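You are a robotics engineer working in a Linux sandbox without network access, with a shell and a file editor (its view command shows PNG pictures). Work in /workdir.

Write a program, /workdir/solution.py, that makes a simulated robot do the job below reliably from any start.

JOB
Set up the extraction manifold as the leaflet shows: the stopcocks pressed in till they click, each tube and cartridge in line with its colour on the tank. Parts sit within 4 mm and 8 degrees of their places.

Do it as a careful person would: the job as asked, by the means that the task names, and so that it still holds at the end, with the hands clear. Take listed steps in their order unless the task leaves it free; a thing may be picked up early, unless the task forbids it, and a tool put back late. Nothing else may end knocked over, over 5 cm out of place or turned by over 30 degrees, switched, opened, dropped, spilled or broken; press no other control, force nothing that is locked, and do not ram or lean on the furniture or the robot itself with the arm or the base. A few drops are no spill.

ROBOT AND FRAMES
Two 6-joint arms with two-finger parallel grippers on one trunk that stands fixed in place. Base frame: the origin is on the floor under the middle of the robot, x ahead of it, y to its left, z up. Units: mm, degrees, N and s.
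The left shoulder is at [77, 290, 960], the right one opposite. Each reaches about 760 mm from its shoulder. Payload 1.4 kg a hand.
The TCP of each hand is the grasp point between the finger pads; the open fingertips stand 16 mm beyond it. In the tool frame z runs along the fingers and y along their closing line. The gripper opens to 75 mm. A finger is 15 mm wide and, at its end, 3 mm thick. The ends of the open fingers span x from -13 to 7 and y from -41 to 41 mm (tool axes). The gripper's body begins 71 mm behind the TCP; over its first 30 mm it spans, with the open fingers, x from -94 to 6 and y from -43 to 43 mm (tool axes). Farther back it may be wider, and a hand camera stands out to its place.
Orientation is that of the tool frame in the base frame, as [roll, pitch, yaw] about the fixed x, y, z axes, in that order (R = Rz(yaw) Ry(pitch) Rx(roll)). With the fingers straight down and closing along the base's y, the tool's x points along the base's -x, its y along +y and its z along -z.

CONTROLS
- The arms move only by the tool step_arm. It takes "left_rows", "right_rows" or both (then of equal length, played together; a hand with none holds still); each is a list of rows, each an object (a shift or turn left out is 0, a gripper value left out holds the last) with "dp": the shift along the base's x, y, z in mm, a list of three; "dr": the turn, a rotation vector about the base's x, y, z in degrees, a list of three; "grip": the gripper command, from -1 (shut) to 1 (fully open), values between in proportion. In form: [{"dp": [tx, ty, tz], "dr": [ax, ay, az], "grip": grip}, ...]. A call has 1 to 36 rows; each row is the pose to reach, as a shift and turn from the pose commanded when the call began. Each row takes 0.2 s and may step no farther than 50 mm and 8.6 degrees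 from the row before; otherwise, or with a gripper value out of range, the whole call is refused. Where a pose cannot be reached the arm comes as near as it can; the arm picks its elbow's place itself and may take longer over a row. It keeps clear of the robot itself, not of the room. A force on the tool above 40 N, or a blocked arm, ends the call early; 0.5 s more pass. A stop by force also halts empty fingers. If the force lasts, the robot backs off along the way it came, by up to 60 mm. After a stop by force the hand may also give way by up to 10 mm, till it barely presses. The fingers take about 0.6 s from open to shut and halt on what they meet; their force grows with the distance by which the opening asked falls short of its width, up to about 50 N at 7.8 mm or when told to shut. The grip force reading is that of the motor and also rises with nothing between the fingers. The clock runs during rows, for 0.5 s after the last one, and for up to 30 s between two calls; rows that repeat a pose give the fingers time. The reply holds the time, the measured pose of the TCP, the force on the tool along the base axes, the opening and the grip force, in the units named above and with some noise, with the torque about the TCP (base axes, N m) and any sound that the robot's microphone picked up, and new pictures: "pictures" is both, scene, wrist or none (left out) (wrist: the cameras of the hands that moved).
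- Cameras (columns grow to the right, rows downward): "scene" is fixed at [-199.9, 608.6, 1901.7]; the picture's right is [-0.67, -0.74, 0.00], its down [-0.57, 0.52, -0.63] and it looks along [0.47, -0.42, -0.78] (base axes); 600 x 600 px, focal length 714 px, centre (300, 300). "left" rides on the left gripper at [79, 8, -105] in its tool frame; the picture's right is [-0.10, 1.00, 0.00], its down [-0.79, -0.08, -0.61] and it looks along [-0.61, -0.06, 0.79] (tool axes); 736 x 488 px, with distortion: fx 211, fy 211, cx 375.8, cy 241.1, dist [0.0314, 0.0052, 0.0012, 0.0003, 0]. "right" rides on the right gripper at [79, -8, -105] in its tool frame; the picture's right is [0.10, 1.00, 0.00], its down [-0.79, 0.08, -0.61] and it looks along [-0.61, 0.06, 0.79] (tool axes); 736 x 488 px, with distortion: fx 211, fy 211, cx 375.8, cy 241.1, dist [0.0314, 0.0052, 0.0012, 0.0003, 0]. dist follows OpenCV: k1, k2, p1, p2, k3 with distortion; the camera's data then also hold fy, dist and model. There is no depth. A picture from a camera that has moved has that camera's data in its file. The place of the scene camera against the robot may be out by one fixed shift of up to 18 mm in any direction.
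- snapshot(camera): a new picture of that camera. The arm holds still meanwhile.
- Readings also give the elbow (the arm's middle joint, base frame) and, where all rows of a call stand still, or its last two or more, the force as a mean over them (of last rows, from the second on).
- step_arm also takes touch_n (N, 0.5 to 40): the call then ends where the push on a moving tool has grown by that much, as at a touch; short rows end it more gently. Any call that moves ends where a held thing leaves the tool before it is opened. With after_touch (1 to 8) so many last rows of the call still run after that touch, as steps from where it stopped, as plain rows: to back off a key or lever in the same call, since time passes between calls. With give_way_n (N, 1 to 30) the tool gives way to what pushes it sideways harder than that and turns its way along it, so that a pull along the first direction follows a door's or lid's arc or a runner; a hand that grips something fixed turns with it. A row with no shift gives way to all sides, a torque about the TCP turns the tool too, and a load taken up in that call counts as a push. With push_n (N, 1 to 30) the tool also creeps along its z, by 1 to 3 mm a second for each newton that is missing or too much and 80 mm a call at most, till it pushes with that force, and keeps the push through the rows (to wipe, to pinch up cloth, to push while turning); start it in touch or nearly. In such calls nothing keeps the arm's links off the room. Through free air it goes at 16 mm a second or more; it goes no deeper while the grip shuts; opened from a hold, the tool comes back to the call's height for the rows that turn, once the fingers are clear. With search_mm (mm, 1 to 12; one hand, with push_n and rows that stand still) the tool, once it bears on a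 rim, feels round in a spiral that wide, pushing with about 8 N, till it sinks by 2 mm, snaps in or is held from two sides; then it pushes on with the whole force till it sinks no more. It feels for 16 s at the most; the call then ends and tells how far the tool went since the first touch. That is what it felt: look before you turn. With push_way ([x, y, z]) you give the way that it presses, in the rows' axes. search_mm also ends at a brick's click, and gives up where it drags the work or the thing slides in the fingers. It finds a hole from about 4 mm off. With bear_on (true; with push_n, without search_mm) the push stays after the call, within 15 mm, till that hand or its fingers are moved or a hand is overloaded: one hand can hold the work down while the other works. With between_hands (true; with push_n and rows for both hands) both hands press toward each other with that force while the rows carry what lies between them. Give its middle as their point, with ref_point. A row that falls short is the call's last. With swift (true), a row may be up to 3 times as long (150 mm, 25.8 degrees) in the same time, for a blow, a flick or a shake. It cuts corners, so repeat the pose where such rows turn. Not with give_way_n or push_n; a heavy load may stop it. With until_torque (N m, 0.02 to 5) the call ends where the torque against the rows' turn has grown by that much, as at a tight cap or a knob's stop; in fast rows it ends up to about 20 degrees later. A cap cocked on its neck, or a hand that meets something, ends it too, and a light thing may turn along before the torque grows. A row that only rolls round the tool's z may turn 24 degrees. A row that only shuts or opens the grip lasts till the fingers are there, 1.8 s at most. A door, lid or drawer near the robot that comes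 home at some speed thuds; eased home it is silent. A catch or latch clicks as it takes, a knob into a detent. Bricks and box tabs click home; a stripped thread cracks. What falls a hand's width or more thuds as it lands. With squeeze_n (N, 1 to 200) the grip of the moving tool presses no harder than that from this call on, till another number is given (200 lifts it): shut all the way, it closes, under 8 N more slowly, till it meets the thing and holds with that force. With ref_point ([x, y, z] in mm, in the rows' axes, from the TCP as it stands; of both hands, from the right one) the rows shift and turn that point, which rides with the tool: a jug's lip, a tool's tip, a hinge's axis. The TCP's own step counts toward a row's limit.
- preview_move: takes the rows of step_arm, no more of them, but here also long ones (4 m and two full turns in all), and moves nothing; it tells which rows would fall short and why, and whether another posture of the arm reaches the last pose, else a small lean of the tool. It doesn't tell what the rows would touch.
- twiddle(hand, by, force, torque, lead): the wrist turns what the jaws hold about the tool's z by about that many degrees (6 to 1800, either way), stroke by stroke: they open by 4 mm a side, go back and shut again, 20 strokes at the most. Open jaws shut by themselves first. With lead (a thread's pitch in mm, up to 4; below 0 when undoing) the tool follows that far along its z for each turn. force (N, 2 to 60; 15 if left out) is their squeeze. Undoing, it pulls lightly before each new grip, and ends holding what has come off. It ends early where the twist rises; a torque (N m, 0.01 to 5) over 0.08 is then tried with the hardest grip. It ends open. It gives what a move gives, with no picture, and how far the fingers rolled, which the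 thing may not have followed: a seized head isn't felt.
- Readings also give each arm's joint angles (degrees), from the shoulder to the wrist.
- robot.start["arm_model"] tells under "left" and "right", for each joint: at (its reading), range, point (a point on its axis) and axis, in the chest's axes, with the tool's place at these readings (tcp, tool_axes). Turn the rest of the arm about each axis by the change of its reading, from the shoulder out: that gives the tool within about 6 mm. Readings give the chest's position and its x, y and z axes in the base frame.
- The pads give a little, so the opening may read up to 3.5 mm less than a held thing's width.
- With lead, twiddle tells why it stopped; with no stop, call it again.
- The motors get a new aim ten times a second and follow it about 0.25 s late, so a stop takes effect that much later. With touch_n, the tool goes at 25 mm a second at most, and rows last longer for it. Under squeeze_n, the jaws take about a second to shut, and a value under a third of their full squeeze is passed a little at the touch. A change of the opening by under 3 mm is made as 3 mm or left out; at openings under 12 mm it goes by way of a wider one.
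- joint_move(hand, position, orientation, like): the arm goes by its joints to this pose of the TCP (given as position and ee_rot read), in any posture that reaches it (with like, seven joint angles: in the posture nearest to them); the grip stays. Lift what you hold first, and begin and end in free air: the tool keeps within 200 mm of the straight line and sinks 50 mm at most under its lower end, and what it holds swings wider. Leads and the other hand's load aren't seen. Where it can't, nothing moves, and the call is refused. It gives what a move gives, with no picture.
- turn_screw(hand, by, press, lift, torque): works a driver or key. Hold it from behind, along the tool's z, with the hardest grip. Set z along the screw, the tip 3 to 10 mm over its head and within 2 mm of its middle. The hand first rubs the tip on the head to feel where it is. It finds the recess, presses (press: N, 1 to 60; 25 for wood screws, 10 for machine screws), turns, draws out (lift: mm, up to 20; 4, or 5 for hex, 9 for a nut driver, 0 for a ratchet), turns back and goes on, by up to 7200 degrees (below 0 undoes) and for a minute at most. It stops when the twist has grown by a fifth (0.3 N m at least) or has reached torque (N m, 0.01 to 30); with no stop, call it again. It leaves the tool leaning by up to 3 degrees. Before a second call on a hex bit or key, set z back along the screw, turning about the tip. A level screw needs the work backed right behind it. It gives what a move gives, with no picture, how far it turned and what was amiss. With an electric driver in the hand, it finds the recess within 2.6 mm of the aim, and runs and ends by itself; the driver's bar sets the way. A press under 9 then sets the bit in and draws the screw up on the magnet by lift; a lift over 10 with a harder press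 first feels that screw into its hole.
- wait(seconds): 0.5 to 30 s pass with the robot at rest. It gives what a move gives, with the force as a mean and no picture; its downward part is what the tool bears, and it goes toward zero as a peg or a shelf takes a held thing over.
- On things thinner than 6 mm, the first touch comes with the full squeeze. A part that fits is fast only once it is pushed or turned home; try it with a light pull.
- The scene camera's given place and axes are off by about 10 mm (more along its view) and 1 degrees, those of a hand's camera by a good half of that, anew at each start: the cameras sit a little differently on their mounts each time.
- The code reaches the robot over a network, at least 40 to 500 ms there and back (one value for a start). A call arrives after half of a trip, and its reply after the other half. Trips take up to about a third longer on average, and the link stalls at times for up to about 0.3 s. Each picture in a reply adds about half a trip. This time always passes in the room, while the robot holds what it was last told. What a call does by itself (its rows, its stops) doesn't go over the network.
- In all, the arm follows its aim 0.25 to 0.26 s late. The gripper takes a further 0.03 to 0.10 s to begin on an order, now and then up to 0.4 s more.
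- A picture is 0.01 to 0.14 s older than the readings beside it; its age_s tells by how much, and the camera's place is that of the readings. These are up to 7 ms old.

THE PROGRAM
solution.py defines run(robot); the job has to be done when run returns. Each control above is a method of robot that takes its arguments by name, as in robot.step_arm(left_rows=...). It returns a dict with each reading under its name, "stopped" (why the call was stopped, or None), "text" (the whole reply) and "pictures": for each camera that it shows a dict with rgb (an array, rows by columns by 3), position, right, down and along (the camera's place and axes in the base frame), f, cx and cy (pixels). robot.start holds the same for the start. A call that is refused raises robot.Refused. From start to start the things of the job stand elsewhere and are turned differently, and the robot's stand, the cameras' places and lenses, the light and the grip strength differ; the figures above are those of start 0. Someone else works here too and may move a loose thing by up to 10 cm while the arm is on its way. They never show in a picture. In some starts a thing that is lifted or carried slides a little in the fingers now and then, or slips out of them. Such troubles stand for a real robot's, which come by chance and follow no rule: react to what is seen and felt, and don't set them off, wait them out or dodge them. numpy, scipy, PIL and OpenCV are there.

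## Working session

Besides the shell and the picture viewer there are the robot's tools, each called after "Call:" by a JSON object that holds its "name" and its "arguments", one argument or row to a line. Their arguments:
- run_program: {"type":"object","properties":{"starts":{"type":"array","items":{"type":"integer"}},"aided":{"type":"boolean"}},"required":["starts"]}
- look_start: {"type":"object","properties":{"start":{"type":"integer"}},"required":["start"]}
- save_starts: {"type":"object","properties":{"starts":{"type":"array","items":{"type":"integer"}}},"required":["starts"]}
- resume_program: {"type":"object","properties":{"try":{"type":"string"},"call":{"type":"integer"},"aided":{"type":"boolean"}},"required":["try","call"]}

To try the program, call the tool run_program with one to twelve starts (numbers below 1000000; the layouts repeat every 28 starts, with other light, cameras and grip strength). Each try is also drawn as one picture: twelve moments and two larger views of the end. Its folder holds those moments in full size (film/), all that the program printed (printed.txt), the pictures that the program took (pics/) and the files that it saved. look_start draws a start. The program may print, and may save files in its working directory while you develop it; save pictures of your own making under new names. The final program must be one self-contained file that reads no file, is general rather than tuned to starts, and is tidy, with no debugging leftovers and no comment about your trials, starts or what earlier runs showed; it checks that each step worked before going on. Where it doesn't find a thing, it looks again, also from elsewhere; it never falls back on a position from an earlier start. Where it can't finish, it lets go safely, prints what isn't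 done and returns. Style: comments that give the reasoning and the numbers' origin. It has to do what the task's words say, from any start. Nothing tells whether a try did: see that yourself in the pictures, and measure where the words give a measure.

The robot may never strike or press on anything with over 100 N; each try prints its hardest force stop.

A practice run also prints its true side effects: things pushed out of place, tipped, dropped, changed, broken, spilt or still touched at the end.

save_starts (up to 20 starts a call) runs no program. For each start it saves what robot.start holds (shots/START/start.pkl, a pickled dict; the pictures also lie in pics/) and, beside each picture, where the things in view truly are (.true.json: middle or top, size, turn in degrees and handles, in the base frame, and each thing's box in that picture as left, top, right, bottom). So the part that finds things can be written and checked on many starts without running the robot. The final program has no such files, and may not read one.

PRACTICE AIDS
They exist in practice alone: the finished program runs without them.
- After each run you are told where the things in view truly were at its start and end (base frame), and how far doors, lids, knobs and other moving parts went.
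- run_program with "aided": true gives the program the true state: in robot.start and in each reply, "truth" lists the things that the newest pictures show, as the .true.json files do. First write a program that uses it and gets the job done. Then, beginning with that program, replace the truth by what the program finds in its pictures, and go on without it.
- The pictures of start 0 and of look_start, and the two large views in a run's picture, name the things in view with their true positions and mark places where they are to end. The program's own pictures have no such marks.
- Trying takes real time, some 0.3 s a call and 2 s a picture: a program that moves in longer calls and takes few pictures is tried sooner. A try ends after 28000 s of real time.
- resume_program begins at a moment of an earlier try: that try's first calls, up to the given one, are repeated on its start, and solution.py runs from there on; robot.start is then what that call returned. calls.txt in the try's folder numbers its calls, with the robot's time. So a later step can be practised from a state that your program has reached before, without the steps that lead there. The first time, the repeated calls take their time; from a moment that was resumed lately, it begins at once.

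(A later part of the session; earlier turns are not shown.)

```bash
cd /workdir && cat src/d_world.py
```

```text
# ---------------------------------------------------------------- what is known, and how well

class Belief:
    """All that is not known exactly, as the mean and covariance of one Kalman filter."""

    def __init__(self):
        self.mean, self.cov = np.zeros(0), np.zeros((0, 0))

    def add(self, sigmas):
        self.cov = block_diag(self.cov, np.diag(np.square(sigmas)))
        self.mean = np.r_[self.mean, np.zeros(len(sigmas))]
        return slice(len(self.mean) - len(sigmas), len(self.mean))

    def loosen(self, slot, sigmas):
        self.cov[slot, slot] += np.diag(np.square(sigmas))

    def fade(self, slot, keep, sigmas):
        """Keeps that share of what is known of a slot and fills up with fresh doubt."""
        self.mean[slot] *= keep
        self.cov[slot] *= keep
        self.cov[:, slot] *= keep
        self.loosen(slot, np.sqrt(1 - keep ** 2) * np.array(sigmas))


class Arm:
    """Where an arm's tool and camera truly are, given its readings.

    The readings are off by a shifted base, an offset in each joint, a sag that grows with each joint's load, and a
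    small rest that changes as the arm moves. The filter learns all of these from the pictures."""

    REST = [0.6] * 3 + [0.1] * 3
    SOFTNESS = np.array([0, 0.03, 0.03, 0.35, 0.9, 0])     # degrees per N m
    STIFFNESS = np.array([200, 350, 200, 10, 10, 10])      # N m per radian by which a motor is kept from its aim
    MASSES = np.array([1.2, 0.85, 0.46, 0.35, 0.75])       # kg: upper arm, forearm, two wrist links, hand

    def __init__(self, belief, name, start):
        self.belief, self.name = belief, name
        model = start["arm_model"][name]
        self.joints = [k for k, (low, high) in enumerate(model["range"]) if high > low]
        self.zero, self.limits, points, axes = (np.array(model[key], float)[self.joints]
                                                for key in ("at", "range", "point", "axis"))
        chest = frame(start["chest position"], np.transpose(start["chest axes"]))
        self.points, self.axes = apply(chest, points), unit(axes) @ chest[:3, :3].T
        self.home = chest @ frame(model["tcp"], np.transpose(model["tool_axes"]))
        self.base = belief.add([8, 5, 8, 0.4, 0.8, 0.2])
        self.offsets = belief.add([1.2, 1.5, 1.5, 2.5, 1.5, 1.5])
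        self.softness = belief.add([0.001, 0.02, 0.02, 0.1, 0.4, 0.001])
        self.mount = belief.add([4, 4, 7, 0.5, 0.5, 0.5])
        self.rest = belief.add(self.REST)
        self.bloom = belief.add([0.15])     # pixels by which light spreads over an edge
        self.load = 0.0
        self.reading = self.placed_for = None
        self.read(start)

    def read(self, reply):
        turn = Rotation.from_euler("xyz", reply[self.name + "_ee_rot"], degrees=True).as_rotvec(degrees=True)
        reading = pose(reply[self.name + "_position"], turn)
        if self.reading is not None:
            step = difference(reading, self.reading)
            # Gear play turns over within the first millimetres of a move; the remainder changes with the posture.
            travel = norm(step[:3]) + 4 * norm(step[3:])
            self.belief.fade(self.rest, np.exp(-0.02 - 0.2 * np.tanh(travel / 4) - travel / 150), self.REST)
        self.reading = reading
        self.angles = np.array(reply[self.name + "_joint angles"], float)[self.joints]
        self.width = reply[self.name + "_width"]
        self.force = np.array(reply.get(self.name + "_mean force", reply[self.name + "_force"]))
        data = (reply.get("pictures") or {}).get(self.name)
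        if data:
            self.lens = inverse(reading) @ frame(data["position"], np.transpose([data[k] for k in ("right", "down", "along")]))

    def links(self, angles):
        """For rows of joint angles: the tool's pose, and a point and the axis of each joint."""
        turns = pose(self.points, (angles - self.zero)[..., None] * self.axes) @ pose(-self.points)
        for k in range(1, 6):
            turns[:, k] = turns[:, k - 1] @ turns[:, k]
        axes = np.einsum("nkij,kj->nki", turns[..., :3, :3], self.axes)
        return turns[:, 5] @ self.home, np.einsum("nkij,kj->nki", turns[..., :3, :3], self.points) + turns[..., :3, 3], axes

    def torques(self, angles):
        tool, points, axes = self.links(angles)
        centres = np.concatenate([(points[:, 1:4] + points[:, 2:5]) / 2, points[:, 5:],
                                  apply(tool, [(-44, 0, -110), (0, 0, 0)])], 1)
        weights = -9.81e-3 * np.outer(np.r_[self.MASSES, self.load], Z)
        moments = np.cross(centres[:, None] - points[:, :, None], weights)
        return np.einsum("njlk,njk,jl->nj", moments, axes, np.triu(np.ones((6, 6)), -1))

    def true_angles(self, angles):
        mean = self.belief.mean
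        return angles + mean[self.offsets] + (self.SOFTNESS + mean[self.softness]) * self.torques(angles)

    def stand(self):
        return moved(pose(self.points[0]), self.belief.mean[self.base]) @ pose(-self.points[0])

    def error(self, angles):
        """What turns a read pose into the true one, at rows of joint angles."""
        return self.stand() @ self.links(self.true_angles(angles))[0] @ inverse(self.links(angles)[0])

    def place(self):
        """The tool's true pose, and its twist per unit of each unknown."""
        state = np.r_[self.belief.mean, self.angles, self.reading.ravel(), self.load].tobytes()
        if state != self.placed_for:
            angles, stand = self.angles[None], self.stand()
            _, points, axes = self.links(self.true_angles(angles))
            points, spins = apply(stand, points[0]), np.radians(axes[0] @ stand[:3, :3].T)
            T = moved(self.error(angles)[0] @ self.reading, self.belief.mean[self.rest])
            rate = np.zeros((6, len(self.belief.mean)))
            rate[:, self.base] = twists(points[0], np.eye(3))
            rate[:, self.offsets] = np.hstack([np.cross(points, spins), spins]).T
            rate[:, self.softness] = rate[:, self.offsets] * self.torques(angles)
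            rate[:, self.rest] = twists(T[:3, 3], np.eye(3))
            self.placed_for, self.placed = state, (T, rate)
        return self.placed[0].copy(), self.placed[1].copy()

    def pose(self):
        return self.place()[0]

    def camera(self):
        T, rate = self.place()
        T = T @ self.lens @ pose(*self.belief.mean[self.mount].reshape(2, 3))
        rate[:, self.mount] = twists(T[:3, 3], T)
        return T, rate

    def solve(self, goals):
        """The joint angles that bring the true tool to each goal, and by how many mm each is missed."""
        angles = np.tile(self.angles, (len(goals), 1))
        scale = np.array([1, 1, 1, 3.5, 3.5, 3.5])      # a degree counts as its arc at the hand's length
        for k in range(24):
            if k in (0, 12):
                wanted = inverse(self.error(angles)) @ goals
            tool, points, axes = self.links(angles)
            miss = difference(wanted, tool) * scale
            rate = np.concatenate([np.cross(np.radians(axes), tool[:, None, :3, 3] - points), axes], 2) * scale
            step = np.linalg.solve(rate @ rate.swapaxes(1, 2) + 0.02 * np.eye(6), rate @ miss[..., None])[..., 0]
            step *= np.minimum(1, 20 / (np.abs(step).max(1, keepdims=True) + 1e-9))
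            angles = np.clip(angles + step, self.limits[:, 0] + 3, self.limits[:, 1] - 3)
        return angles, norm(miss, axis=1)


class Thing:
    """A rigid thing that rests on the table, on another thing, or in a hand."""

    def __init__(self, world, name, shape, play=0.0):
        self.belief, self.name, self.shape = world.belief, name, shape
        self.play = play        # how many mm a touch may shift it on what it rests on
        self.slot = self.belief.add([0.02] * 6)
        self.parent, self.local = None, np.eye(4)
        self.found = False
        self.votes = np.zeros((len(shape.marks), 3))    # how blue, green and yellow its marks have looked
        world.things.append(self)

    def put(self, parent, local, sigmas):
        """Expects it at that pose on the parent, give or take that many mm and degrees along its own axes."""
        self.parent, self.local = parent, local
        self.belief.fade(self.slot, 0, sigmas)

    def loosen(self, sigmas):
        self.belief.loosen(self.slot, sigmas)

    def jolt(self):
        """Allows for a touch, which may have shifted it and all that it rests on."""
        self.loosen(self.play * np.array([1, 1, 0.1, 0.05, 0.05, 0.5]))
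        if isinstance(self.parent, Thing):
            self.parent.jolt()

    def place(self):
        T, rate = self.parent.place() if self.parent else (np.eye(4), np.zeros((6, len(self.belief.mean))))
        expected = T @ self.local
        T = expected @ pose(*self.belief.mean[self.slot].reshape(2, 3))
        rate[:, self.slot] = twists(T[:3, 3], expected)
        return T, rate

    def pose(self):
        T = self.local @ pose(*self.belief.mean[self.slot].reshape(2, 3))
        return self.parent.pose() @ T if self.parent else T

    def known(self):
        return self.found and (not isinstance(self.parent, Thing) or self.parent.known())


class World:
    """Fits the things' outlines to the pictures, and thereby the arms' errors too."""

    def __init__(self):
        self.belief, self.things = Belief(), []
        self.random = np.random.default_rng(0)

    def obstacles(self, *but):
        """Shape and pose of all that is known, but for these things and the things of these hands."""
        return [(thing.shape, thing.pose()) for thing in self.things
                if thing.known() and thing not in but and not (isinstance(thing.parent, Arm) and thing.parent in but)]

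    def hidden(self, eye, points, owners):
        """Which points, each on the thing with that index, cannot be seen from the eye."""
        hidden = np.zeros(len(points), bool)
        for index, thing in enumerate(self.things):
            if thing.known():
                back = inverse(thing.pose())
                hidden |= thing.shape.hides(apply(back, eye), apply(back, points), np.where(owners == index, -0.3, 0.5))
        return hidden

    def outlines(self, camera, picture, things):
        """For the edge points that the camera should see: owner, place, pixel, normal, tone, and how many pixels
        each moves along its normal per mm."""
        eye, back = camera[:3, 3], inverse(camera)
        rows = [np.zeros((0, 11))]
        for thing in things:
            T = thing.pose()
            own = thing.shape.outline(apply(inverse(T), eye))
            rows.append(np.column_stack([apply(T, own[:, :3]), own[:, 3:6] @ T[:3, :3].T, own[:, 6:9] @ T[:3, :3].T,
                                         own[:, 9], np.full(len(own), self.things.index(thing))]))
        rows = np.vstack(rows)
        seen = apply(back, rows[:, :3])
        # Beyond 480 mm the parts are too few pixels wide to tell one edge from the next.
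        rows = rows[(seen[:, 2] > 30) & (norm(seen, axis=1) < 480) & picture.shows(picture.pixels(seen))]
        rows = rows[~self.hidden(eye, rows[:, :3], rows[:, 10])]
        places = rows[:, :3]
        pixels = picture.pixels(apply(back, places))
        slopes = np.stack([(picture.pixels(apply(back, places + 0.1 * axis)) - pixels) / 0.1 for axis in (X, Y, Z)], 2)
        normals = unit(np.einsum("nij,nj->ni", slopes, rows[:, 3:6]))[:, ::-1] * (1, -1)
        normals *= np.sign(np.einsum("ni,nij,nj->n", normals, slopes, rows[:, 6:9]))[:, None]
        return rows[:, 10].astype(int), places, pixels, normals, rows[:, 9].astype(int), np.einsum("ni,nij->nj", normals, slopes)

    def fit(self, arm, picture, things, prior, widest):
        """One update of the filter, iterated from the present mean with a narrowing search for each edge.

        Returns the new covariance and, for each thing, how many edge points were due and how many agree."""
        belief = self.belief
        information = inverse(belief.cov)
        for narrowing in (1, 0.8, 0.55, 0.35, 0.2, 0.1, 0.1):
            camera, camera_rate = arm.camera()
            owners, places, pixels, normals, tones, slopes = self.outlines(camera, picture, things)
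            total, pull, tally = information.copy(), information @ (prior - belief.mean), {}
            for index in np.unique(owners):
                thing, own = self.things[index], owners == index
                rate = np.vstack([thing.place()[1] - camera_rate, np.eye(len(prior))[arm.bloom]])
                rows = np.column_stack([slopes[own], np.cross(places[own], slopes[own]), np.ones(own.sum())])
                doubt = np.sqrt(((rows @ (rate @ belief.cov @ rate.T)) * rows).sum(1))
                spread = np.hypot(np.minimum(1.3 * doubt, widest) * narrowing, 0.8)
                offsets, rows[:, 6] = picture.find_edges(pixels[own], normals[own], tones[own], spread)
                misses = np.nan_to_num(offsets - rows[:, 6] * belief.mean[arm.bloom], nan=1e3)
                noise = np.hypot(0.5 * spread, 0.2 * norm(slopes[own], axis=1))
                # A thing's edge points share their errors: together they count as 30 at the most.
                weights = min(1, 30 / own.sum()) / (1 + (misses / noise) ** 2 / 2) ** 2 / noise ** 2
                total += rate.T @ (rows.T * weights @ rows) @ rate
                pull += rate.T @ (rows.T @ (weights * misses))
                tally[thing] = (own.sum(), (np.abs(misses) < 2 * noise).sum())
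            belief.mean = belief.mean + np.linalg.solve(total, pull)
        cov = inverse(total)
        return (cov + cov.T) / 2, tally

    def doubt(self, arm, thing):
        """The shift and turn of a thing against a camera, per unit of each unknown, and their covariance."""
        T, rate = thing.place()
        rate = np.linalg.solve(twists(T[:3, 3], np.eye(3)), rate - arm.camera()[1])
        return rate, rate @ self.belief.cov @ rate.T

    def absorb(self, arm, picture, skip):
        """Learns from all the things whose outlines can be foreseen well. Returns the share of each that agrees."""
        eye, prior, shares = arm.camera()[0][:3, 3], self.belief.mean, {}
        things = [thing for thing in self.things if thing.known() and thing is not skip and
                  np.sqrt(np.trace(self.doubt(arm, thing)[1][:3, :3])) < 0.04 * norm(thing.pose()[:3, 3] - eye)]
        while True:
            self.belief.mean = prior
            cov, tally = self.fit(arm, picture, things, prior, 8)
            shares.update({thing: agree / due for thing, (due, agree) in tally.items() if due >= 10})
            # What has been moved would only mislead: fit again without it.
            astray = [thing for thing in things if shares.get(thing, 1) < 0.35]
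            if not astray:
                self.belief.cov = cov
                return shares
            things = [thing for thing in things if thing not in astray]

    def follow(self, arm, picture, part):
        """Finds out by how much the part in a hand has slid down in the fingers, and allows for that."""
        part.loosen([0.2, 0.2, 1.2, 0.4, 0.4, 0.2 * part.keyed])
        prior, scores = self.belief.mean, {}
        for slide in (0, 3, 6, 9, 13):
            self.belief.mean = prior.copy()
            self.belief.mean[part.slot][2] -= slide
            start = self.belief.mean
            scores[slide] = self.fit(arm, picture, [part], start, 3)[1].get(part, (0, 0))[1], start
            # Most of the time nothing has slid, and the whole outline says so.
            if slide == 0 and scores[0][0] > 0.9 * part.agreed:
                break
        slide = max(scores, key=lambda slide: scores[slide][0] - 2.5 * (slide > 0))
        part.agreed, self.belief.mean = scores[slide]
        if slide:
            part.loosen([1, 1, 1, 1.5, 1.5, 1 * part.keyed])

    def family(self, thing):
        return [thing] + [member for child in self.things if child.parent is thing and child.found
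                          for member in self.family(child)]

    def guesses(self, arm, picture, thing, count):
        """The poses within its doubt at which a thing's marks suit the picture best, in the camera's frame."""
        T, back = thing.pose(), inverse(arm.camera()[0])
        marks = [(apply(inverse(T) @ member.pose(), place), look, sign)
                 for member in self.family(thing) for place, look, sign in member.shape.marks]
        kinds = [(look, sign) for _, look, sign in marks]
        maps = {look: cv2.GaussianBlur(picture.looks[look], (0, 0), 1.5) for look, _ in kinds}
        root = np.linalg.cholesky(self.doubt(arm, thing)[1])

        def score(draws):
            poses, total = (back @ moved(T, draws @ root.T))[:, :3], -0.002 * (draws ** 2).sum(1)
            for place, look, sign in marks:
                pixels = picture.pixels(poses @ np.r_[place, 1])
                column, row = np.clip(pixels.round(), 0, picture.size - 1).astype(int).T
                total += sign * np.where(picture.shows(pixels), maps[look][row, column], 0.3) / kinds.count((look, sign)) ** 0.5
            return total

        draws = self.random.uniform(-2, 2, (count, 6))
        draws = draws[np.argsort(-score(draws))[:600]]
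        # Each of the best climbs by itself, so that a row's likeness to itself one place on cannot win.
        for size in np.geomspace(8, 1, 12):
            trials = draws + self.random.normal(size=(12,) + draws.shape) * np.minimum(
                size * np.array([1, 1, 1, 0.5, 0.5, 0.5]) / np.diag(root), 0.5) * (np.arange(12) > 0)[:, None, None]
            scores = score(trials.reshape(-1, 6)).reshape(12, -1)
            draws = trials[scores.argmax(0), np.arange(len(draws))]
        steps, best = (draws @ root.T)[np.argsort(-scores.max(0))], []
        while len(steps) and len(best) < 3:
            best.append(back @ moved(T, steps[0]))
            steps = steps[norm((steps - steps[0]) * (1, 1, 0.3, 0.3, 0.3, 1), axis=1) > 10]
        return best

    def search(self, arm, picture, thing, count=150000):
        """Looks for a thing anywhere within its doubt. Returns whether it was found."""
        belief, was_found = self.belief, thing.found
        prior, results = belief.mean, []
        thing.found = True
        for guess in self.guesses(arm, picture, thing, count):
            belief.mean = prior
            for _ in range(3):
                rate, cov = self.doubt(arm, thing)
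                belief.mean = belief.mean + belief.cov @ rate.T @ np.linalg.solve(
                    cov, difference(arm.camera()[0] @ guess, thing.pose()))
            cov, tally = self.fit(arm, picture, self.family(thing), prior, 5)
            due, agree = np.sum([(0, 0)] + list(tally.values()), 0)
            results.append((agree / (due + 15), belief.mean, cov))
        share, mean, cov = max(results, key=lambda result: result[0])
        belief.mean, belief.cov, thing.found = (mean, cov, True) if share > 0.55 else (prior, belief.cov, was_found)
        return share > 0.55

    def see(self, arm, data):
        picture, back = Picture(data), inverse(arm.camera()[0])
        table = apply(back, grid(np.arange(330, 660, 15.0), np.arange(-400, 450, 15.0), [TABLE]))
        pixels = picture.pixels(table)
        pixels = pixels[picture.shows(pixels) & (table[:, 2] > 0)]
        if len(pixels) > 100 or not hasattr(arm, "grey"):
            arm.grey = np.median(picture.sample(pixels[None])[0], 0)
        picture.classify(arm.grey)
        return picture

    def read_marks(self, arm, picture):
        """Notes the colours of the labels and the bands. Returns the small parts whose colour shows where it should."""
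        camera, shown = arm.camera()[0], set()
        marks = [(thing, index, look, apply(thing.pose(), place)) for thing in self.things if thing.known()
                 for index, (place, look, sign) in enumerate(thing.shape.marks) if sign > 0 and look in (RED, COLOURED)]
        places = np.reshape([mark[3] for mark in marks], (-1, 3))
        pixels = picture.pixels(apply(inverse(camera), places))
        # The marks lie inside their parts, so look at them from a little nearer.
        nearer = places + 14 * unit(camera[:3, 3] - places)
        clear = picture.shows(pixels) & ~self.hidden(camera[:3, 3], nearer, np.full(len(places), -1))
        for k in np.flatnonzero(clear):
            (thing, index, look, place), (column, row) = marks[k], pixels[k].round().astype(int)
            red, green, blue = picture.rgb[row, column] / arm.grey
            # Yellow has half a lead in green and green half a lead in yellow, so the greatest lead tells all three.
            leads = np.array([2 * blue - red - green, 2 * green - red - blue, red + green - 2 * blue])
            thing.votes[index] += leads / (red + green + blue + 0.3) * (150 / norm(place - camera[:3, 3])) ** 2
            if len(thing.votes) == 1 and picture.looks[look, row - 2:row + 3, column - 2:column + 3].max() > 0.7:
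                shown.add(thing)
        return shown
```

```bash
cd /workdir && cat src/e_hand.py
```

```text
# ---------------------------------------------------------------- moving the hands

def hand_pose(position, heading, tilt):
    """The tool with its fingers leaning from straight down by tilt toward heading, and closing level."""
    return pose(position, np.multiply.outer(heading, Z)) @ pose(degrees=np.multiply.outer(180 - np.array(tilt), Y))


def between(start, end, spacing):
    """Poses along the straight way from start to end, at most that many mm, or a quarter as many degrees, apart."""
    step = difference(end, start)
    count = int(max(norm(step[:3]), 4 * norm(step[3:])) / spacing) + 1
    return moved(start, np.outer(np.arange(1, count + 1) / count, step))


def clearance(poses, points, obstacles, enough):
    """For each pose of a tool, how near these points of it come to the table or an obstacle; `enough` at the most."""
    places = apply(poses, points).reshape(-1, 3)
    nearest = np.minimum(places[:, 2] - TABLE, enough)
    for shape, T in obstacles:
        corners = apply(T, np.vstack([hull.points for hull, _, _ in shape.solids]))
        near = ((places > corners.min(0) - enough) & (places < corners.max(0) + enough)).all(1)
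        nearest[near] = np.minimum(nearest[near], shape.distance(apply(inverse(T), places[near]), enough))
    return nearest.reshape(len(poses), len(points)).min(1)


class Hand(Arm):
    """An arm that moves its true tool, as the filter knows it, and keeps off the things that are known."""

    def __init__(self, robot, world, name):
        super().__init__(world.belief, name, robot.start)
        self.robot, self.world = robot, world
        self.side = 1 if name == "left" else -1
        self.other = self.held = None
        self.calibrated = self.snapped = False
        self.fingers = Thing(world, "fingers", finger_shape(self.width))
        self.gripper = Thing(world, "gripper", gripper_shape())
        for part in (self.fingers, self.gripper):
            part.parent, part.found = self, True
        self.finger_skin, self.gripper_skin = finger_shape(0.02).skin(4), self.gripper.shape.skin(14)

    def send(self, steps, width=None, **options):
        grip = {} if width is None else {"grip": float(np.clip(2 * width / OPEN - 1, -1, 1))}
        rows = [{"dp": step[:3].tolist(), "dr": step[3:].tolist(), **grip} for step in np.array(steps, float)]
        reply = self.robot.step_arm(**{self.name + "_rows": rows}, **options)
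        for hand in (self, self.other):
            hand.read(reply)
        self.fingers.shape = finger_shape(self.width)
        self.snapped |= any(sound in str(reply.get("heard")) for sound in ("snap", "click"))
        part = self.held
        # The pads give by up to 3.5 mm; fingers that are nearer than that hold nothing.
        if part and self.width < part.girth - 5:
            self.held, self.load = None, 0
            part.fall()
            raise Setback(f"the {part.name} has slipped out of the fingers")
        return reply

    def grip(self, width):
        return self.send(np.zeros((2, 6)), width)

    def steps_to(self, goals):
        """The rows that lead to these true poses. They count from the reading, so the arm's present sag is kept."""
        readings = inverse(self.error(self.solve(goals)[0])) @ moved(goals, -self.belief.mean[self.rest])
        return difference(readings, self.reading)

    def go(self, goal, pace=25, **options):
        """Straight to a pose, at that many mm a row."""
        while True:
            way = between(self.pose(), goal, pace)
            if self.send(self.steps_to(way[:36]), **options)["stopped"]:
                raise Setback(f"the {self.name} hand has met something on its way")
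            if len(way) <= 36:
                return

    def nudge(self, T, step):
        """Shifts and turns the pose T, which rides with the tool. Two more rows let the joints stop creeping."""
        steps = self.steps_to(between(self.pose(), moved(T, step) @ inverse(T) @ self.pose(), 5))
        if self.send(np.vstack([steps, steps[-1], steps[-1]]))["stopped"]:
            raise Setback(f"the {self.name} hand is blocked")

    def settle(self, goal, within):
        """The joints stick and slip by about 1 mm, so this repeats small moves till one of them ends near enough."""
        for _ in range(6):
            step = difference(goal, self.pose())
            if norm(step[:2]) < within and abs(step[2]) < 1 + within and norm(step[3:]) < 0.5 + within / 2:
                return
            self.nudge(self.pose(), 0.7 * step)

    def press(self):
        """Pushes straight down, harder and harder till something snaps in, and eases off. Returns whether it did.

        The wrist is twenty times as soft as the elbow, so a hand that is just sent lower pushes along its slant and
        tips the tank. Instead each joint is aimed off by what its share of an upright force takes."""
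        angles, (tool, points, axes) = self.angles, self.links(self.angles[None])
        levers = np.cross(axes[0], tool[0, :3, 3] - points[0]) / 1000
        aims, demand, self.snapped = [tool[0]], np.zeros(3), False
        for force in np.arange(0, 34, 2.0):
            demand += 2 * Z + (0.2, 0.2, 0.4) * (force * Z - self.force)
            aim = self.links((angles - np.degrees(levers @ demand / self.STIFFNESS))[None])[0][0]
            # With its aim 140 mm or 30 degrees away the arm counts as blocked, and at 40 N it stops.
            offset = difference(aim, aims[0])
            if self.snapped or norm(offset[:3]) > 125 or norm(offset[3:]) > 26 or norm(self.force) > 35:
                break
            if self.send(np.outer([1 / 3, 2 / 3, 1, 1, 1], difference(aim, aims[-1])))["stopped"]:
                return self.snapped
            aims.append(aim)
        self.send(difference(np.array(aims[::-1] + aims[:1]), aims[-1]))
        return self.snapped

    def skin(self, width):
        apart = np.sign(self.finger_skin[:, 1:2]) * width / 2 * Y
        return np.vstack([self.finger_skin + apart, self.gripper_skin])

    def shortfall(self, poses):
        """By how many mm poses are out of reach, if 12 mm are to be left outward for the model's errors."""
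        return self.solve(pose(12 * unit((poses[:, :3, 3] - self.points[0]) * (1, 1, 0))) @ poses)[1]

    def reaches(self, poses):
        return self.shortfall(poses) < 1

    def travel(self, goal, width=None):
        """Straight, or else up, across and down: the lowest way on which hand and load pass everything by 15 mm."""
        here, obstacles = self.pose(), self.world.obstacles(self)
        points = self.skin(max(self.width, width or 0))
        if self.held:
            points = np.vstack([points, apply(inverse(here) @ self.held.pose(), self.held.shape.skin(12))])
        for level in min(here[2, 3], goal[2, 3]) + np.arange(0, 400, 12):
            up, over = (raised(T, max(level - T[2, 3], 0)) for T in (here, goal))
            way = np.concatenate([up[None], between(up, over, 15)])
            room = clearance(way, points, obstacles, 15)
            # Where an end of it lies between things, the way may narrow toward that end, down to 6 mm.
            needs = [max(room[end] - 1, 6) + 0.25 * norm(way[:, :3, 3] - way[end, :3, 3], axis=1) for end in (0, -1)]
            if (room >= np.minimum(np.minimum(*needs), 15)).all():
                break
        else:
            raise Setback(f"the {self.name} hand finds no free way")
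        for leg, grip in ((up, None), (over, width), (goal, None)):
            if norm(difference(leg, self.pose())) > 5 or grip:
                self.go(leg, width=grip)

    def withdraw(self):
        """Draws the open fingers 40 mm away from what they stand around: backward if that is as free, else upward."""
        here, obstacles = self.pose(), self.world.obstacles(self)
        ways = [between(here, goal, 8) for goal in (here @ pose(-40 * Z), raised(here, 40))]
        self.go(max(ways, key=lambda way: clearance(way, self.skin(self.width), obstacles, 3).sum())[-1], 6)

    def picture(self):
        return self.world.see(self, self.send(np.zeros((1, 6)), pictures="wrist")["pictures"][self.name])

    def look(self):
        """Takes a picture and learns from it. Returns it, with the share of each thing's outline that it bears out."""
        picture = self.picture()
        if self.held:
            self.world.follow(self, picture, self.held)
        shares = self.world.absorb(self, picture, skip=self.other.fingers)
        # The small parts are mostly white or clear and show few edges; their colour in its place proves as much.
        shares.update(dict.fromkeys(self.world.read_marks(self, picture), 1))
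        return picture, shares

    def calibrate(self):
        """Finds the camera's true mount from the outline of the open fingers."""
        picture, prior = self.picture(), self.belief.mean
        for shift in grid((0, -6, 6), (0, -6, 6)):
            self.belief.mean = prior.copy()
            self.belief.mean[self.mount][:2] += shift
            cov, tally = self.world.fit(self, picture, [self.fingers], prior, 10)
            due, agree = tally[self.fingers]
            if agree > 0.85 * due:
                self.belief.cov, self.calibrated = cov, True
                return
        self.belief.mean = prior
```

```bash
cd /workdir && cat src/f_job.py
```

```text
# ---------------------------------------------------------------- the job

class Part(Thing):
    """A thing to be put in. It is gripped on an upright round piece of it."""

    def __init__(self, world, name, shape, girth, height, depth, entry, play=0.2, mass=0.0, keyed=False, falls=(0,)):
        super().__init__(world, name, shape, play)
        self.girth = girth      # the diameter of the gripped piece
        self.height = height    # where the tool's axis crosses the part's
        self.depth = depth      # how far beyond the TCP that is
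        self.entry = entry      # how far above its seat the part first meets what takes it
        self.mass = mass
        self.keyed = keyed      # whether its turn about its own axis matters
        self.falls = falls      # how far above its seat it may be let go
        self.agreed = np.inf    # how many of its edge points agreed when its hand last looked at it

    def grasp(self, heading, tilt):
        """The tool in the part's frame."""
        return hand_pose(self.height * Z, heading, tilt) @ pose(-self.depth * Z)

    def fall(self):
        self.put(None, pose(np.r_[self.pose()[:2, 3], TABLE], -90 * Z), [40, 40, 4, 1, 1, 20])
        self.found = False


# Where a hand looks from, as x, y and z from a spot on the table, heading and tilt; y and heading count outward.
VIEWS = [(-80, 0, 220, 0, 25), (-70, 100, 180, 15, 15), (-80, -170, 200, -30, 30), (-10, -40, 190, 15, 40),
         (-110, -50, 280, 0, 15), (-110, -150, 280, 0, 30), (-110, 120, 260, 0, 30), (10, 30, 260, 0, 25)]


class Job:
    def __init__(self, robot):
        world = self.world = World()
        self.left, self.right = self.hands = [Hand(robot, world, name) for name in ("left", "right")]
        self.left.other, self.right.other = self.right, self.left
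        self.tank = Thing(world, "tank", tank_shape(), 0.4)
        self.tube_board = Thing(world, "tube board", tube_board_shape(), 0.1)
        self.cartridge_board = Thing(world, "cartridge board", cartridge_board_shape(), 0.1)
        self.rack = Part(world, "rack", rack_shape(), 13.8, 100, 3, TANK_RIM - TANK_FLOOR, 0.8, 0.15, True)
        self.lid = Part(world, "lid", lid_shape(), 23.8, 55, 0, LID_UNDERSIDE, 1.0, 0.25, True)
        # Next to the tank's end walls the fingers have no room at full depth; there a tube slides the last bit.
        self.tubes = [Part(world, "tube", tube_shape(), 16, 92, 6, RACK_TOP - RACK_FLOOR, falls=(0, 6, 12)) for _ in SLOTS]
        self.stopcocks = [Part(world, "stopcock", stopcock_shape(), 12.4, 26, 7, COCK_TIP, keyed=True) for _ in SLOTS]
        self.cartridges = [Part(world, "cartridge", cartridge_shape(), 19, 63, 5, CARTRIDGE_TIP) for _ in SLOTS]
        for parts, board, y, z in ((self.tubes, self.tube_board, 0, 0), (self.cartridges, self.cartridge_board, 0, 0),
                                   (self.stopcocks, self.cartridge_board, COCK_ROW, COCK_FOOT)):
            for part, x in zip(parts, SLOTS):
                part.put(board, pose((x, y, MAT + z)), [0.3, 0.3, 0.2, 0.3, 0.3, 2 if part.keyed else 0.02])
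                part.found = True

    # ------------------------------------------------------------ finding

    def find(self, hand, things, spot, least=1):
        """Looks over the table round a spot from one place after another, till the things are found."""
        seen = set()
        for count, (x, y, z, heading, tilt) in enumerate(VIEWS):
            if count >= least and len(seen) == len(things):
                break
            view = hand_pose((spot[0] + x, spot[1] + hand.side * y, TABLE + z), hand.side * heading, tilt)[None]
            if hand.reaches(view)[0] and clearance(view, hand.skin(OPEN), self.world.obstacles(hand), 25)[0] >= 25:
                hand.travel(view[0], OPEN)
                if not hand.calibrated:
                    hand.calibrate()
                if hand.calibrated:
                    picture, shares = hand.look()
                    seen |= {thing for thing in things if thing not in seen and
                             (shares.get(thing, 0) > 0.6 or self.world.search(hand, picture, thing))}
        if len(seen) < len(things):
            raise Setback("not found: " + ", ".join(thing.name for thing in things if thing not in seen))

    def survey(self):
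        """Each hand looks over its side of the table and the middle. Four views apiece teach the arm's errors."""
        for hand, things in ((self.right, (self.cartridge_board, self.rack, self.tank)),
                             (self.left, (self.tube_board, self.lid, self.tank))):
            for thing, y, z in zip(things, (300, 300, 0), (0, MAT, 0)):
                if not thing.found:
                    thing.put(None, pose((510, hand.side * y, TABLE + z), -90 * Z), [80, 80, 0.2, 0.05, 0.05, 20])
            self.find(hand, things, (510, 300 * hand.side), 4)
            self.park(hand)

    def find_lost(self):
        for thing in self.world.things:
            if not thing.found:
                spot = thing.pose()[:2, 3]
                hand = min(self.hands, key=lambda hand: (hand.held is not None, -hand.side * spot[1]))
                self.park(hand.other)
                self.find(hand, [thing], spot)

    def lose(self, thing):
        """Gives up a thing's place: someone may have moved it by up to 100 mm."""
        thing.loosen([55, 55, 3, 1.5, 1.5, 20 * getattr(thing, "keyed", True) + 0.02])
        thing.found = False
        raise Setback(f"the {thing.name} is not where it was")

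    def look(self, hands, *expected):
        """These hands look. The expected things must show, and no loose thing in view may have left its place."""
        best = {}
        for hand in hands:
            for thing, share in hand.look()[1].items():
                best[thing] = max(share, best.get(thing, 0))
        for thing in (self.tank, self.rack, self.lid):
            if thing.parent is None and best.get(thing, 1) < 0.25:
                self.lose(thing)
        for thing in expected:
            if best.get(thing, 0) < 0.35:
                self.lose(thing)

    def park(self, hand):
        hand.travel(hand_pose((400, 330 * hand.side, 1000), 0, 30))

    # ------------------------------------------------------------ planning

    def effort(self, hand, part, T, grasps, lift, falls=(0,)):
        """For each grasp of the part at T, how awkward it is, and by how much it is best held higher."""
        poses, obstacles = T @ grasps, self.world.obstacles(part, *self.hands)
        reached = hand.reaches(poses)
        reached[reached] = hand.reaches(raised(poses[reached], lift))
        # On its way the part has to pass over the tank's rim; up there the reach may be used to the full.
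        strain = hand.shortfall(raised(poses[reached], max(lift, TABLE + TANK_RIM + 15 - T[2, 3])))
        costs = np.full((len(falls), len(poses)), np.inf)
        for cost, fall in zip(costs, falls):
            room = clearance(raised(poses[reached], fall), hand.skin(part.girth + 6), obstacles, 7)
            cost[reached] = 0.3 * (7 - room) ** 2 + 0.4 * fall + (strain / 5) ** 2
        # Near its shoulder, pointing away from it and downward, the arm is steadiest and presses best.
        outward = poses[:, :3, 3] - hand.points[0]
        askew = (heading_of(poses[:, :3, 2]) - heading_of(outward) + 180) % 360 - 180
        posture = (norm(outward, axis=1) / 250) ** 2 + (askew / 30) ** 2 + 5 * (1 + poses[:, 2, 2])
        return costs.min(0) + posture, np.array(falls)[costs.argmin(0)]

    def plan(self, part, seat):
        """Chooses hand, grasp, the part's turn at its seat and its fall: in reach at both ends and clear of all around."""
        headings, tilts = np.arange(-20, 201, 10.0), np.arange(20, 76, 5.0)
        grasps = part.grasp(*grid(tilts, headings).T[::-1])
        spins = headings - headings[:, None]
        plans = []
        for hand in self.hands:
            lift = max(seat[2, 3] + part.entry - part.pose()[2, 3], 0) + 25
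            at_pick = self.effort(hand, part, part.pose(), grasps, lift)[0].reshape(len(tilts), -1, 1)
            if np.isfinite(at_pick).any():
                at_seat, falls = (v.reshape(len(tilts), 1, -1) for v in
                                  self.effort(hand, part, seat, grasps, part.entry + 25, part.falls))
                total = at_pick + at_seat + np.where(part.keyed & (spins != 0), np.inf, 0)
                t, p, s = np.unravel_index(total.argmin(), total.shape)
                plans.append((total.min(), hand, part.grasp(headings[p], tilts[t]), spins[p, s], falls[t, 0, s]))
        cost, *best = min(plans, key=lambda plan: plan[0], default=[np.inf])
        if np.isinf(cost):
            raise Setback(f"the {part.name} or its place is out of reach")
        return best

    def watch(self, hand, part, grasp, seat):
        """Brings the idle hand's camera to where it sees the part's way in, best at right angles to the other camera."""
        stations = [part.pose()] + [raised(seat, height) for height in (0, part.entry + 20)]
        busy = [(shape, T @ grasp) for T in stations for shape in (hand.other.fingers.shape, hand.other.gripper.shape)]
        standing = self.world.obstacles(part, *self.hands)
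        place = apply(seat, (part.entry + 5) * Z)
        # The place is to lie beside and below the fingers, which fill the middle of the picture.
        distances, sideways, headings, tilts = grid((160, 200, 250, 310), (-0.9, 0, 0.9), range(-60, 16, 15), (20, 35, 50)).T
        spots = distances[:, None] * unit(np.outer(sideways, X) - 0.35 * Y + Z)
        poses = hand_pose((0, 0, 0), hand.side * headings, tilts)
        poses[:, :3, 3] = place - np.einsum("nij,nj->ni", poses[:, :3, :3], apply(hand.lens, spots))
        eyes = (poses @ hand.lens)[:, :3, 3]
        other_sight = unit((place - (seat @ grasp @ hand.other.lens)[:3, 3])[:2])
        costs = distances / 60 + 3 * (unit((place - eyes)[:, :2]) @ other_sight) ** 2
        for shape, T in standing + busy[-2:]:
            costs += 3 * shape.hides(apply(inverse(T), place), apply(inverse(T), eyes), np.zeros(len(eyes)))
        # The hand keeps short of the leaflet behind the tank, above the tank's rim, and to its own side.
        x, y, z = poses[:, :3, 3].T
        free = hand.reaches(poses) & (x < place[0] + 30) & (hand.side * (y - place[1]) > 50) & (z > TABLE + TANK_RIM + 20)
        obstacles = standing + busy + [(part.shape, T) for T in stations]
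        costs[~free] = np.inf
        costs[free] += 30 - clearance(poses[free], hand.skin(hand.width), obstacles, 30)
        hand.travel(poses[costs.argmin()])

    # ------------------------------------------------------------ the steps

    def pick(self, hand, part, grasp):
        hand.travel(raised(part.pose() @ grasp, 38), part.girth + 14)
        self.look([hand], part)
        hand.settle(raised(part.pose() @ grasp, 30), 1.5)
        hand.go(raised(part.pose() @ grasp, 1), 6)
        self.look([hand], part)
        hand.settle(part.pose() @ grasp, 0.8)
        hand.grip(0)
        if abs(hand.width - part.girth + 1) > 3:
            hand.grip(part.girth + 14)
            hand.withdraw()
            self.lose(part)
        if part.parent:
            part.parent.jolt()
        part.put(hand, inverse(hand.pose()) @ part.pose(), [0.8, 0.8, 1, 1.5, 1.5, 2 if part.keyed else 0.02])
        hand.held, hand.load, part.agreed = part, part.mass, np.inf
        hand.look()

    def carry(self, hand, T):
        part = hand.held
        hand.go(raised(hand.pose(), 45), 6)
        hand.look()
        hand.travel(T @ inverse(part.pose()) @ hand.pose())

    def lower(self, hand, seat, end):
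        """Lowers the held part to that height over its seat, steering it as it goes, unless it comes to bear first."""
        part, lag = hand.held, 0
        while lag < 6:
            step = difference(seat, part.pose())
            height = -step[2]
            if height < end + 0.7:
                break
            # Short steps where it enters and where it lands: each one also takes out some of the miss sideways.
            stride = min(2.5 if height > part.entry - 5 else np.clip(height - end - 4, 2.5, 12), height - end + 0.3)
            hand.nudge(part.pose(), np.r_[0.7 * step[:2], -stride, 0.4 * step[3:]])
            # In free air the hand lags its aim by 3 mm at the most; 6 mm is a push of some 3 N.
            lag = max(0, lag + part.pose()[2, 3] - seat[2, 3] - height + stride)
        if lag > 3:
            hand.send([np.r_[(lag - 2) * Z, 0, 0, 0]] * 3)

    def insert(self, hand, base, local, fall):
        """Lines the held part up over its seat and lowers it. Where it lands on the rim, it goes up and aims anew."""
        part = hand.held
        for attempt in range(8):
            for _ in range(4):
                self.look([hand, hand.other])
                step = difference(raised(base.pose() @ local, part.entry + 8), part.pose())
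                if norm(step[:2]) < 1.5 and abs(step[2]) < 3 and norm(step[3:]) < 1.5:
                    break
                hand.nudge(part.pose(), step)
            # Later attempts feel round in a spiral, in case the pictures mislead the same way each time.
            aside = apply(pose(degrees=137 * attempt * Z), 0.35 * max(attempt - 1, 0) * X)
            self.lower(hand, pose(aside) @ base.pose() @ local, fall + 3)
            base.jolt()
            self.look([hand, hand.other])
            if (part.pose() - base.pose() @ local)[2, 3] < fall + 5.5:
                self.lower(hand, base.pose() @ local, fall + 0.8)
                return
            hand.go(raised(hand.pose(), (base.pose() @ local - part.pose())[2, 3] + part.entry + 8), 5)
        raise Setback(f"the {part.name} does not go in")

    def release(self, hand, base, local):
        part = hand.held
        hand.held, hand.load = None, 0
        hand.grip(part.girth + 7)
        part.put(base, local, [2 * part.play, 2 * part.play, 1, 0.5, 0.5, 1.5 if part.keyed else 0.02])
        base.jolt()
        hand.withdraw()

    def set_in(self, part, base, local):
        """One try at taking a part from wherever it is to its seat on the base."""
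        self.find_lost()
        hand = part.parent
        if not isinstance(hand, Hand):
            hand, grasp, spin, fall = self.plan(part, base.pose() @ local)
            self.way = grasp, local @ pose(degrees=spin * Z), fall
        grasp, local, fall = self.way
        self.watch(hand.other, part, grasp, base.pose() @ local)
        standing = part.parent is base
        if not hand.held:
            self.pick(hand, part, grasp)
        if not (standing and part in self.stopcocks):
            self.carry(hand, raised(base.pose() @ local, part.entry + 15))
            self.insert(hand, base, local, fall)
        snapped = part not in self.stopcocks or hand.press()
        self.release(hand, base, local)
        self.look([hand, hand.other])
        miss = difference(part.pose(), base.pose() @ local)
        if not snapped:
            raise Setback("the stopcock has not clicked")
        if norm(miss[:3]) > 3.2 or norm(miss[3:]) > 6:
            raise Setback(f"the {part.name} sits {norm(miss[:3]):.1f} mm and {norm(miss[3:]):.1f} degrees off")

    def persist(self, action, *arguments):
        for tries_left in reversed(range(5)):
            try:
                return action(*arguments)
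            except Setback as setback:
                print("Setback:", setback)
                if not tries_left:
                    raise

    def matching(self, parts, port):
        """Takes from the list the first of the parts that are most like the port's label in colour."""
        colour = self.tank.votes[port].argmax()
        part = max(parts, key=lambda part: (part.votes[0].argmax() == colour or unit(part.votes[0])[colour] - 1))
        parts.remove(part)
        return part

    def assemble(self):
        """The leaflet's order. Each row is filled from its far end, so that the hand never reaches over what stands."""
        self.persist(self.survey)
        self.persist(self.set_in, self.rack, self.tank, pose(TANK_FLOOR * Z))
        tubes, cartridges = self.tubes[::-1], list(self.cartridges)
        for port in reversed(range(6)):
            self.persist(self.set_in, self.matching(tubes, port), self.rack, pose((PORTS[port], 0, RACK_FLOOR)))
        self.persist(self.set_in, self.lid, self.tank, pose(LID_SEAT * Z))
        stopcocks = self.stopcocks[::-1]
        for port, stopcock in enumerate(stopcocks):
            self.persist(self.set_in, stopcock, self.lid, pose((PORTS[port], 0, PORT_TOP - COCK_TIP)))
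        for port, stopcock in enumerate(stopcocks):
            self.persist(self.set_in, self.matching(cartridges, port), stopcock, pose((COCK_TOP - CARTRIDGE_TIP) * Z))
        for hand in self.hands:
            self.park(hand)


def run(robot):
    try:
        Job(robot).assemble()
    except (Setback, robot.Refused) as trouble:
        print("Not done:", trouble)
```

```bash
cd /workdir && cat dev/debug.py dev/resume.py dev/offl.py dev/ed.py dev/t1.py dev/vs.py; ls; ls runs 2>/dev/null | head -50
```

```text
# ======== development hooks
import pickle, time, os, traceback, builtins
np.set_printoptions(precision=1, suppress=True, linewidth=200)
_LOG = open("log.txt", "w"); _N = [0]; _T0 = time.time()
def _p(*w):
    builtins.print(_N[0], *[np.round(x, 1) if isinstance(x, (float, np.floating)) else x for x in w], file=_LOG, flush=True)
def print(*w):
    builtins.print(_N[0], *w); _p("!!", *w)
class _Robot:
    def __init__(s, r): s.r = r; s.start = r.start; s.Refused = r.Refused; s.truth = None; s.calls = []
    def __getattr__(s, n):
        def call(**k):
            rep = getattr(s.r, n)(**k); _N[0] += 1
            if rep.get("truth"): s.truth = rep["truth"]
            extra = {a: b for a, b in rep.items() if not a.startswith(("left_", "right_", "chest", "left joints", "right joints", "stops so", "stopped in")) and a not in ("text", "pictures", "truth", "time_s", "taken") and b}
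            if "pictures" not in k or extra:
                h = "left" if "left_rows" in k else "right"; rows = k.get(h + "_rows", [{"dp": [0], "dr": [0]}])
                _p("   ", n[:4], h[0], len(rows), np.array(rows[-1]["dp"]), np.array(rows[-1]["dr"]), {a: b for a, b in k.items() if "rows" not in a} or "", "->", rep[h + "_position"], "F", rep[h + "_force"], "w", rep[h + "_width"], rep[h + "_finger_force"], ("EXTRA", extra) if extra else "")
            s.calls.append((n, k, {a: b for a, b in rep.items() if a != "pictures"}))
            return rep
        return call
def _draw(W, arm, pic, k=2):
    im = cv2.resize(pic.rgb.astype(np.uint8), None, fx=k, fy=k, interpolation=cv2.INTER_CUBIC)
    for p in W.outlines(arm.camera()[0], pic, [t for t in W.things if t.known()])[2]:
        cv2.circle(im, tuple(int(round(a)) for a in (p + .5) * k - .5), 1, (255, 0, 255), -1)
    return im[::-1, ::-1, ::-1]
_PLAIN = (int, float, bool, str, np.ndarray, np.floating, np.integer, np.bool_, tuple, type(None))
def _state(W):
    ix = lambda p: None if p is None else W.things.index(p) if isinstance(p, Thing) else p.name
    return dict(mean=W.belief.mean.copy(), cov=W.belief.cov[np.triu_indices(len(W.belief.cov))],
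                things=[(ix(t.parent), {k: (v.copy() if isinstance(v, np.ndarray) else v) for k, v in vars(t).items() if k in ("local", "found", "votes", "agreed", "lying", "snapped")}) for t in W.things],
                arms={t.parent.name: {k: getattr(t.parent, k, None) for k in ("reading", "angles", "width", "load", "grey", "lens", "calibrated", "force")} for t in W.things if t.name == "fingers"})
_picture = Hand.picture
def _picture2(self):
    pic = _picture(self)
    if DEBUG_STATE: st = _state(self.world); st["arm"] = self.name; pickle.dump(st, open("s%04d.pkl" % _N[0], "wb"))
    self._before = self.pose()
    return pic
Hand.picture = _picture2
_look = Hand.look
def _look2(self, *a, **k):
    held = self.other.held or self.held
    h0 = held and inverse(held.parent.pose()) @ held.pose()
    raw = {}; absorb = self.world.absorb
    self.world.absorb = lambda *a, **k: (raw.update(absorb(*a, **k)), dict(raw))[1]
    try: pic, shares = _look(self, *a, **k)
    finally: del self.world.absorb
    by = {}
    for t, v in raw.items(): by.setdefault(t.name[:5] + ("B" if "board" in t.name else "") + ("*" if t is held else ""), []).append(v)
    _p("  look", self.name[0], "jump", difference(self.pose(), self._before)[:3], " ".join("%s %.2f" % (n, np.median(v)) for n, v in by.items()), ("held", difference(inverse(h0) @ inverse(held.parent.pose()) @ held.pose(), np.eye(4)), int(min(held.agreed, 999))) if held else "")
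    if DEBUG_PICS: cv2.imwrite("v%04d.jpg" % _N[0], _draw(self.world, self, pic), [cv2.IMWRITE_JPEG_QUALITY, 75])
    return pic, shares
Hand.look = _look2
def _wrap(cls, name, tell):
    f = getattr(cls, name)
    def g(self, *a, **k):
        r = f(self, *a, **k); _p("*", name, *tell(self, r, *a)); return r
    setattr(cls, name, g)
def _ht(T): return int(round(heading_of(T[:3, 2]))), int(round(np.degrees(np.arccos(-T[2, 2]))))
def _room(job, r, part, seat):
    ob = job.world.obstacles(part, *job.hands); sk = r[0].skin(part.girth + 6)
    return clearance(np.array([part.pose() @ r[1], raised(seat @ pose(degrees=r[2] * Z) @ r[1], r[3])]), sk, ob, 8)
_wrap(World, "search", lambda s, r, arm, pic, t, *a: (arm.name[0], t.name, r, t.pose()[:3, 3], heading_of(t.pose()[:3, 0])))
_wrap(Job, "plan", lambda s, r, part, seat: (part.name, s.world.things.index(part), r[0].name, _ht(r[1]), "spin", r[2], "fall", r[3], "room", _room(s, r, part, seat)))
_wrap(Job, "watch", lambda s, r, hand, *a: (hand.name, hand.pose()[:3, 3], _ht(hand.pose())))
_wrap(Job, "pick", lambda s, r, hand, part, grasp: (part.name, hand.width, difference(part.pose() @ grasp, hand.pose())))
_wrap(Job, "lower", lambda s, r, hand, seat, end: (float(end), difference(hand.held.pose(), seat), hand.force))
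_wrap(Hand, "press", lambda s, r: (r, max(c[2][s.name + "_force"][2] for c in s.robot.calls[-4:]), s.force))
_wrap(Job, "set_in", lambda s, r, part, base, local: (part.name, "miss", difference(part.pose(), base.pose() @ part.local), "lid", difference(s.lid.pose(), s.tank.pose() @ pose(LID_SEAT * Z)) if s.lid.parent is s.tank else "", "rack", difference(s.rack.pose(), s.tank.pose() @ pose(TANK_FLOOR * Z))[[0, 1, 2, 5]], "real %.0f cpu %.0f" % (time.time() - _T0, time.process_time())))
DEBUG_PICS = DEBUG_STATE = True
_run = run
def run(robot):
    r = _Robot(robot)
    try: _run(r)
    except Exception: _p(traceback.format_exc()); builtins.print(traceback.format_exc()[-400:])
    finally:
        pickle.dump(({k: v for k, v in robot.start.items()}, r.calls), open("calls.pkl", "wb")); builtins.print("real %.0f" % (time.time() - _T0))


def _restore(job, st):
    W = job.world; n = len(st["mean"]); C = np.zeros((n, n)); C[np.triu_indices(n)] = st["cov"]
    W.belief.mean, W.belief.cov = st["mean"].copy(), C + C.T - np.diag(np.diag(C))
    hands = {h.name: h for h in job.hands}
    for t, row in zip(W.things, st["things"]):
        p, d = row if len(row) == 2 else (row[0], dict(local=row[1], found=row[2], votes=row[3]))
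        t.parent = None if p is None else hands[p] if isinstance(p, str) else W.things[p]
        vars(t).update(d)
        if isinstance(t, Part) and isinstance(p, str): hands[p].held = t
    for name, d in st["arms"].items():
        hands[name].calibrated = True
        for k, v in d.items():
            if v is not None: setattr(hands[name], k, v)
        hands[name].fingers.shape = finger_shape(hands[name].width)
def _resumed(robot, tries):
    """tries: list of (first folder, state file); picks the one whose reading fits."""
    best = None
    for first, state in tries:
        st = pickle.load(open("/workdir/runs/" + state, "rb"))
        if "left_position" not in robot.start: best = (0, first, st); break
        d = sum(norm(st["arms"][h]["reading"][:3, 3] - robot.start[h + "_position"]) for h in ("left", "right"))
        if best is None or d < best[0]: best = (d, first, st)
    _p("resumed", best[:2])
    robot.start = pickle.load(open("/workdir/runs/" + best[1] + "/calls.pkl", "rb"))[0]
    job = Job(robot); _restore(job, best[2]); return job
"""Offline helpers: from offl import *"""
import sys, os, glob, json, pickle, time
_src = "".join(open(f).read() for f in sorted(glob.glob('/workdir/src/*.py'))) + open('/workdir/dev/resume.py').read()
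exec(compile(_src, 'all', 'exec'))
np.set_printoptions(precision=2, suppress=True, linewidth=200)
class _Fake:
    def __init__(s, start): s.start = start
def load(run, n, first=None):
    start = pickle.load(open('/workdir/runs/%s/calls.pkl' % (first or run), 'rb'))[0]
    job = Job(_Fake(start)); st = pickle.load(open('/workdir/runs/%s/s%04d.pkl' % (run, n), 'rb')); _restore(job, st)
    return job, {h.name: h for h in job.hands}[st['arm']]
def ht(T): return int(round(heading_of(T[:3, 2]))), int(round(np.degrees(np.arccos(-T[2, 2]))))
from PIL import Image
def shots(run): return sorted(int(os.path.basename(f)[1:5]) for f in glob.glob('/workdir/runs/%s/s[0-9]*.pkl'%run))
def picdata(run,n):
    f=[f for f in glob.glob('/workdir/runs/%s/pics/*.png'%run) if not os.path.basename(f).startswith('000_')]
    f.sort(key=lambda f:int(os.path.basename(f).split('_')[0]))
    f=f[shots(run).index(n)]; d=json.load(open(f[:-4]+'.json')); d['rgb']=np.array(Image.open(f).convert('RGB')); return d
_calls={}
def calls(run):
    if run not in _calls: _calls[run]=pickle.load(open('/workdir/runs/%s/calls.pkl'%run,'rb'))
    return _calls[run]
def feed(job,run,n):
    """sets both hands' readings from call n (1-based) of the run, without fading twice"""
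    rep=calls(run)[1][n-1][2]
    for h in job.hands: h.read(rep); h.fingers.shape=finger_shape(h.width)
def overlay(job,arm,pic,k=2):
    W=job.world; im=cv2.resize(pic.rgb.astype(np.uint8),None,fx=k,fy=k,interpolation=cv2.INTER_CUBIC)
    for p in W.outlines(arm.camera()[0],pic,[t for t in W.things if t.known()])[2]:
        cv2.circle(im,tuple(int(round(a)) for a in (p+.5)*k-.5),1,(255,0,255),-1)
    return im[::-1,::-1].copy()
def names(sh): 
    by={}
    for t,v in sh.items(): by.setdefault(t.name[:5]+('B' if 'board' in t.name else ''),[]).append(v)
    return ' '.join('%s %.2f'%(n,np.median(v)) for n,v in by.items())
def sub(f,a,b,n=1):
    f='/workdir/'+f; s=open(f).read(); assert s.count(a)>=1,(f,a); assert n==0 or s.count(a)==1,('many',a); open(f,'w').write(s.replace(a,b))
def cut(f,a,b,new):
    """replace from the start of a up to (not including) b"""
    f='/workdir/'+f; s=open(f).read(); i=s.index(a); j=len(s) if b is None else s.index(b,i+1); open(f,'w').write(s[:i]+new+s[j:])
from offl import *
for run,n in (('006_start1',75),('006_start4',82)):
    job,_=load(run,n)
    for h in job.hands: h.travel=lambda T,*a:print('   watch',T[:3,3],ht(T))
    def go(part,base,local):
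        t=time.time(); seat=base.pose()@local; r=job.plan(part,seat)
        ob = job.world.obstacles(part, *job.hands); sk = r[0].skin(part.girth + 6); s2=seat @ pose(degrees=r[2] * Z)
        print(part.name,r[0].name,ht(r[1]),r[2:],clearance(np.array([part.pose() @ r[1], raised(s2 @ r[1], r[3])]), sk, ob, 8),'%.1fs'%(time.time()-t),end='')
        job.watch(r[0].other,part,r[1],s2); part.put(base,local,[1]*6); return r
    for p in range(5,-1,-1): go(job.tubes[p],job.rack,pose((PORTS[p],0,RACK_FLOOR)))
    go(job.lid,job.tank,pose(LID_SEAT*Z))
    for p in range(6):
        go(job.stopcocks[5-p],job.lid,pose((PORTS[p],0,PORT_TOP-COCK_TIP)))
        if p<3: go(job.stopcocks[5-p],job.lid,pose((PORTS[p],0,PORT_TOP-COCK_TIP)))
    for p in range(6): go(job.cartridges[p],job.stopcocks[5-p],pose((0,0,24)))
import sys,cv2,numpy as np
sys.path.insert(0,'/workdir/dev')
from sheet import sheet
# vs.py run box scale n n n
d=sys.argv[1];b=[int(x) for x in sys.argv[2].split(',')];k=float(sys.argv[3]);ns=sys.argv[4:]
ims=[cv2.resize(cv2.imread('/workdir/runs/%s/v%04d.jpg'%(d,int(n)))[2*b[1]:2*b[3],2*b[0]:2*b[2],::-1],None,fx=k/2,fy=k/2,interpolation=cv2.INTER_AREA if k<2 else cv2.INTER_CUBIC) for n in ns]
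sheet(ims,'/workdir/tmp/s0.png',max(1,min(len(ims),int(1600//ims[0].shape[1]))),labels=ns)
__pycache__
dev
mk.sh
pics
runs
shots
solution.py
src
start0
tmp
003_start0
004_start0
004_start6
005_start1
005_start10
005_start11
005_start14
005_start18
005_start19
005_start21
005_start24
005_start25
005_start27
005_start4
005_start9
006_start1
006_start4
007_start1
008_start1
009_start1
009_start4
010_start1
010_start4
011_start0
011_start10
011_start11
011_start12
011_start13
011_start2
011_start3
011_start5
011_start6
011_start7
011_start8
011_start9
```

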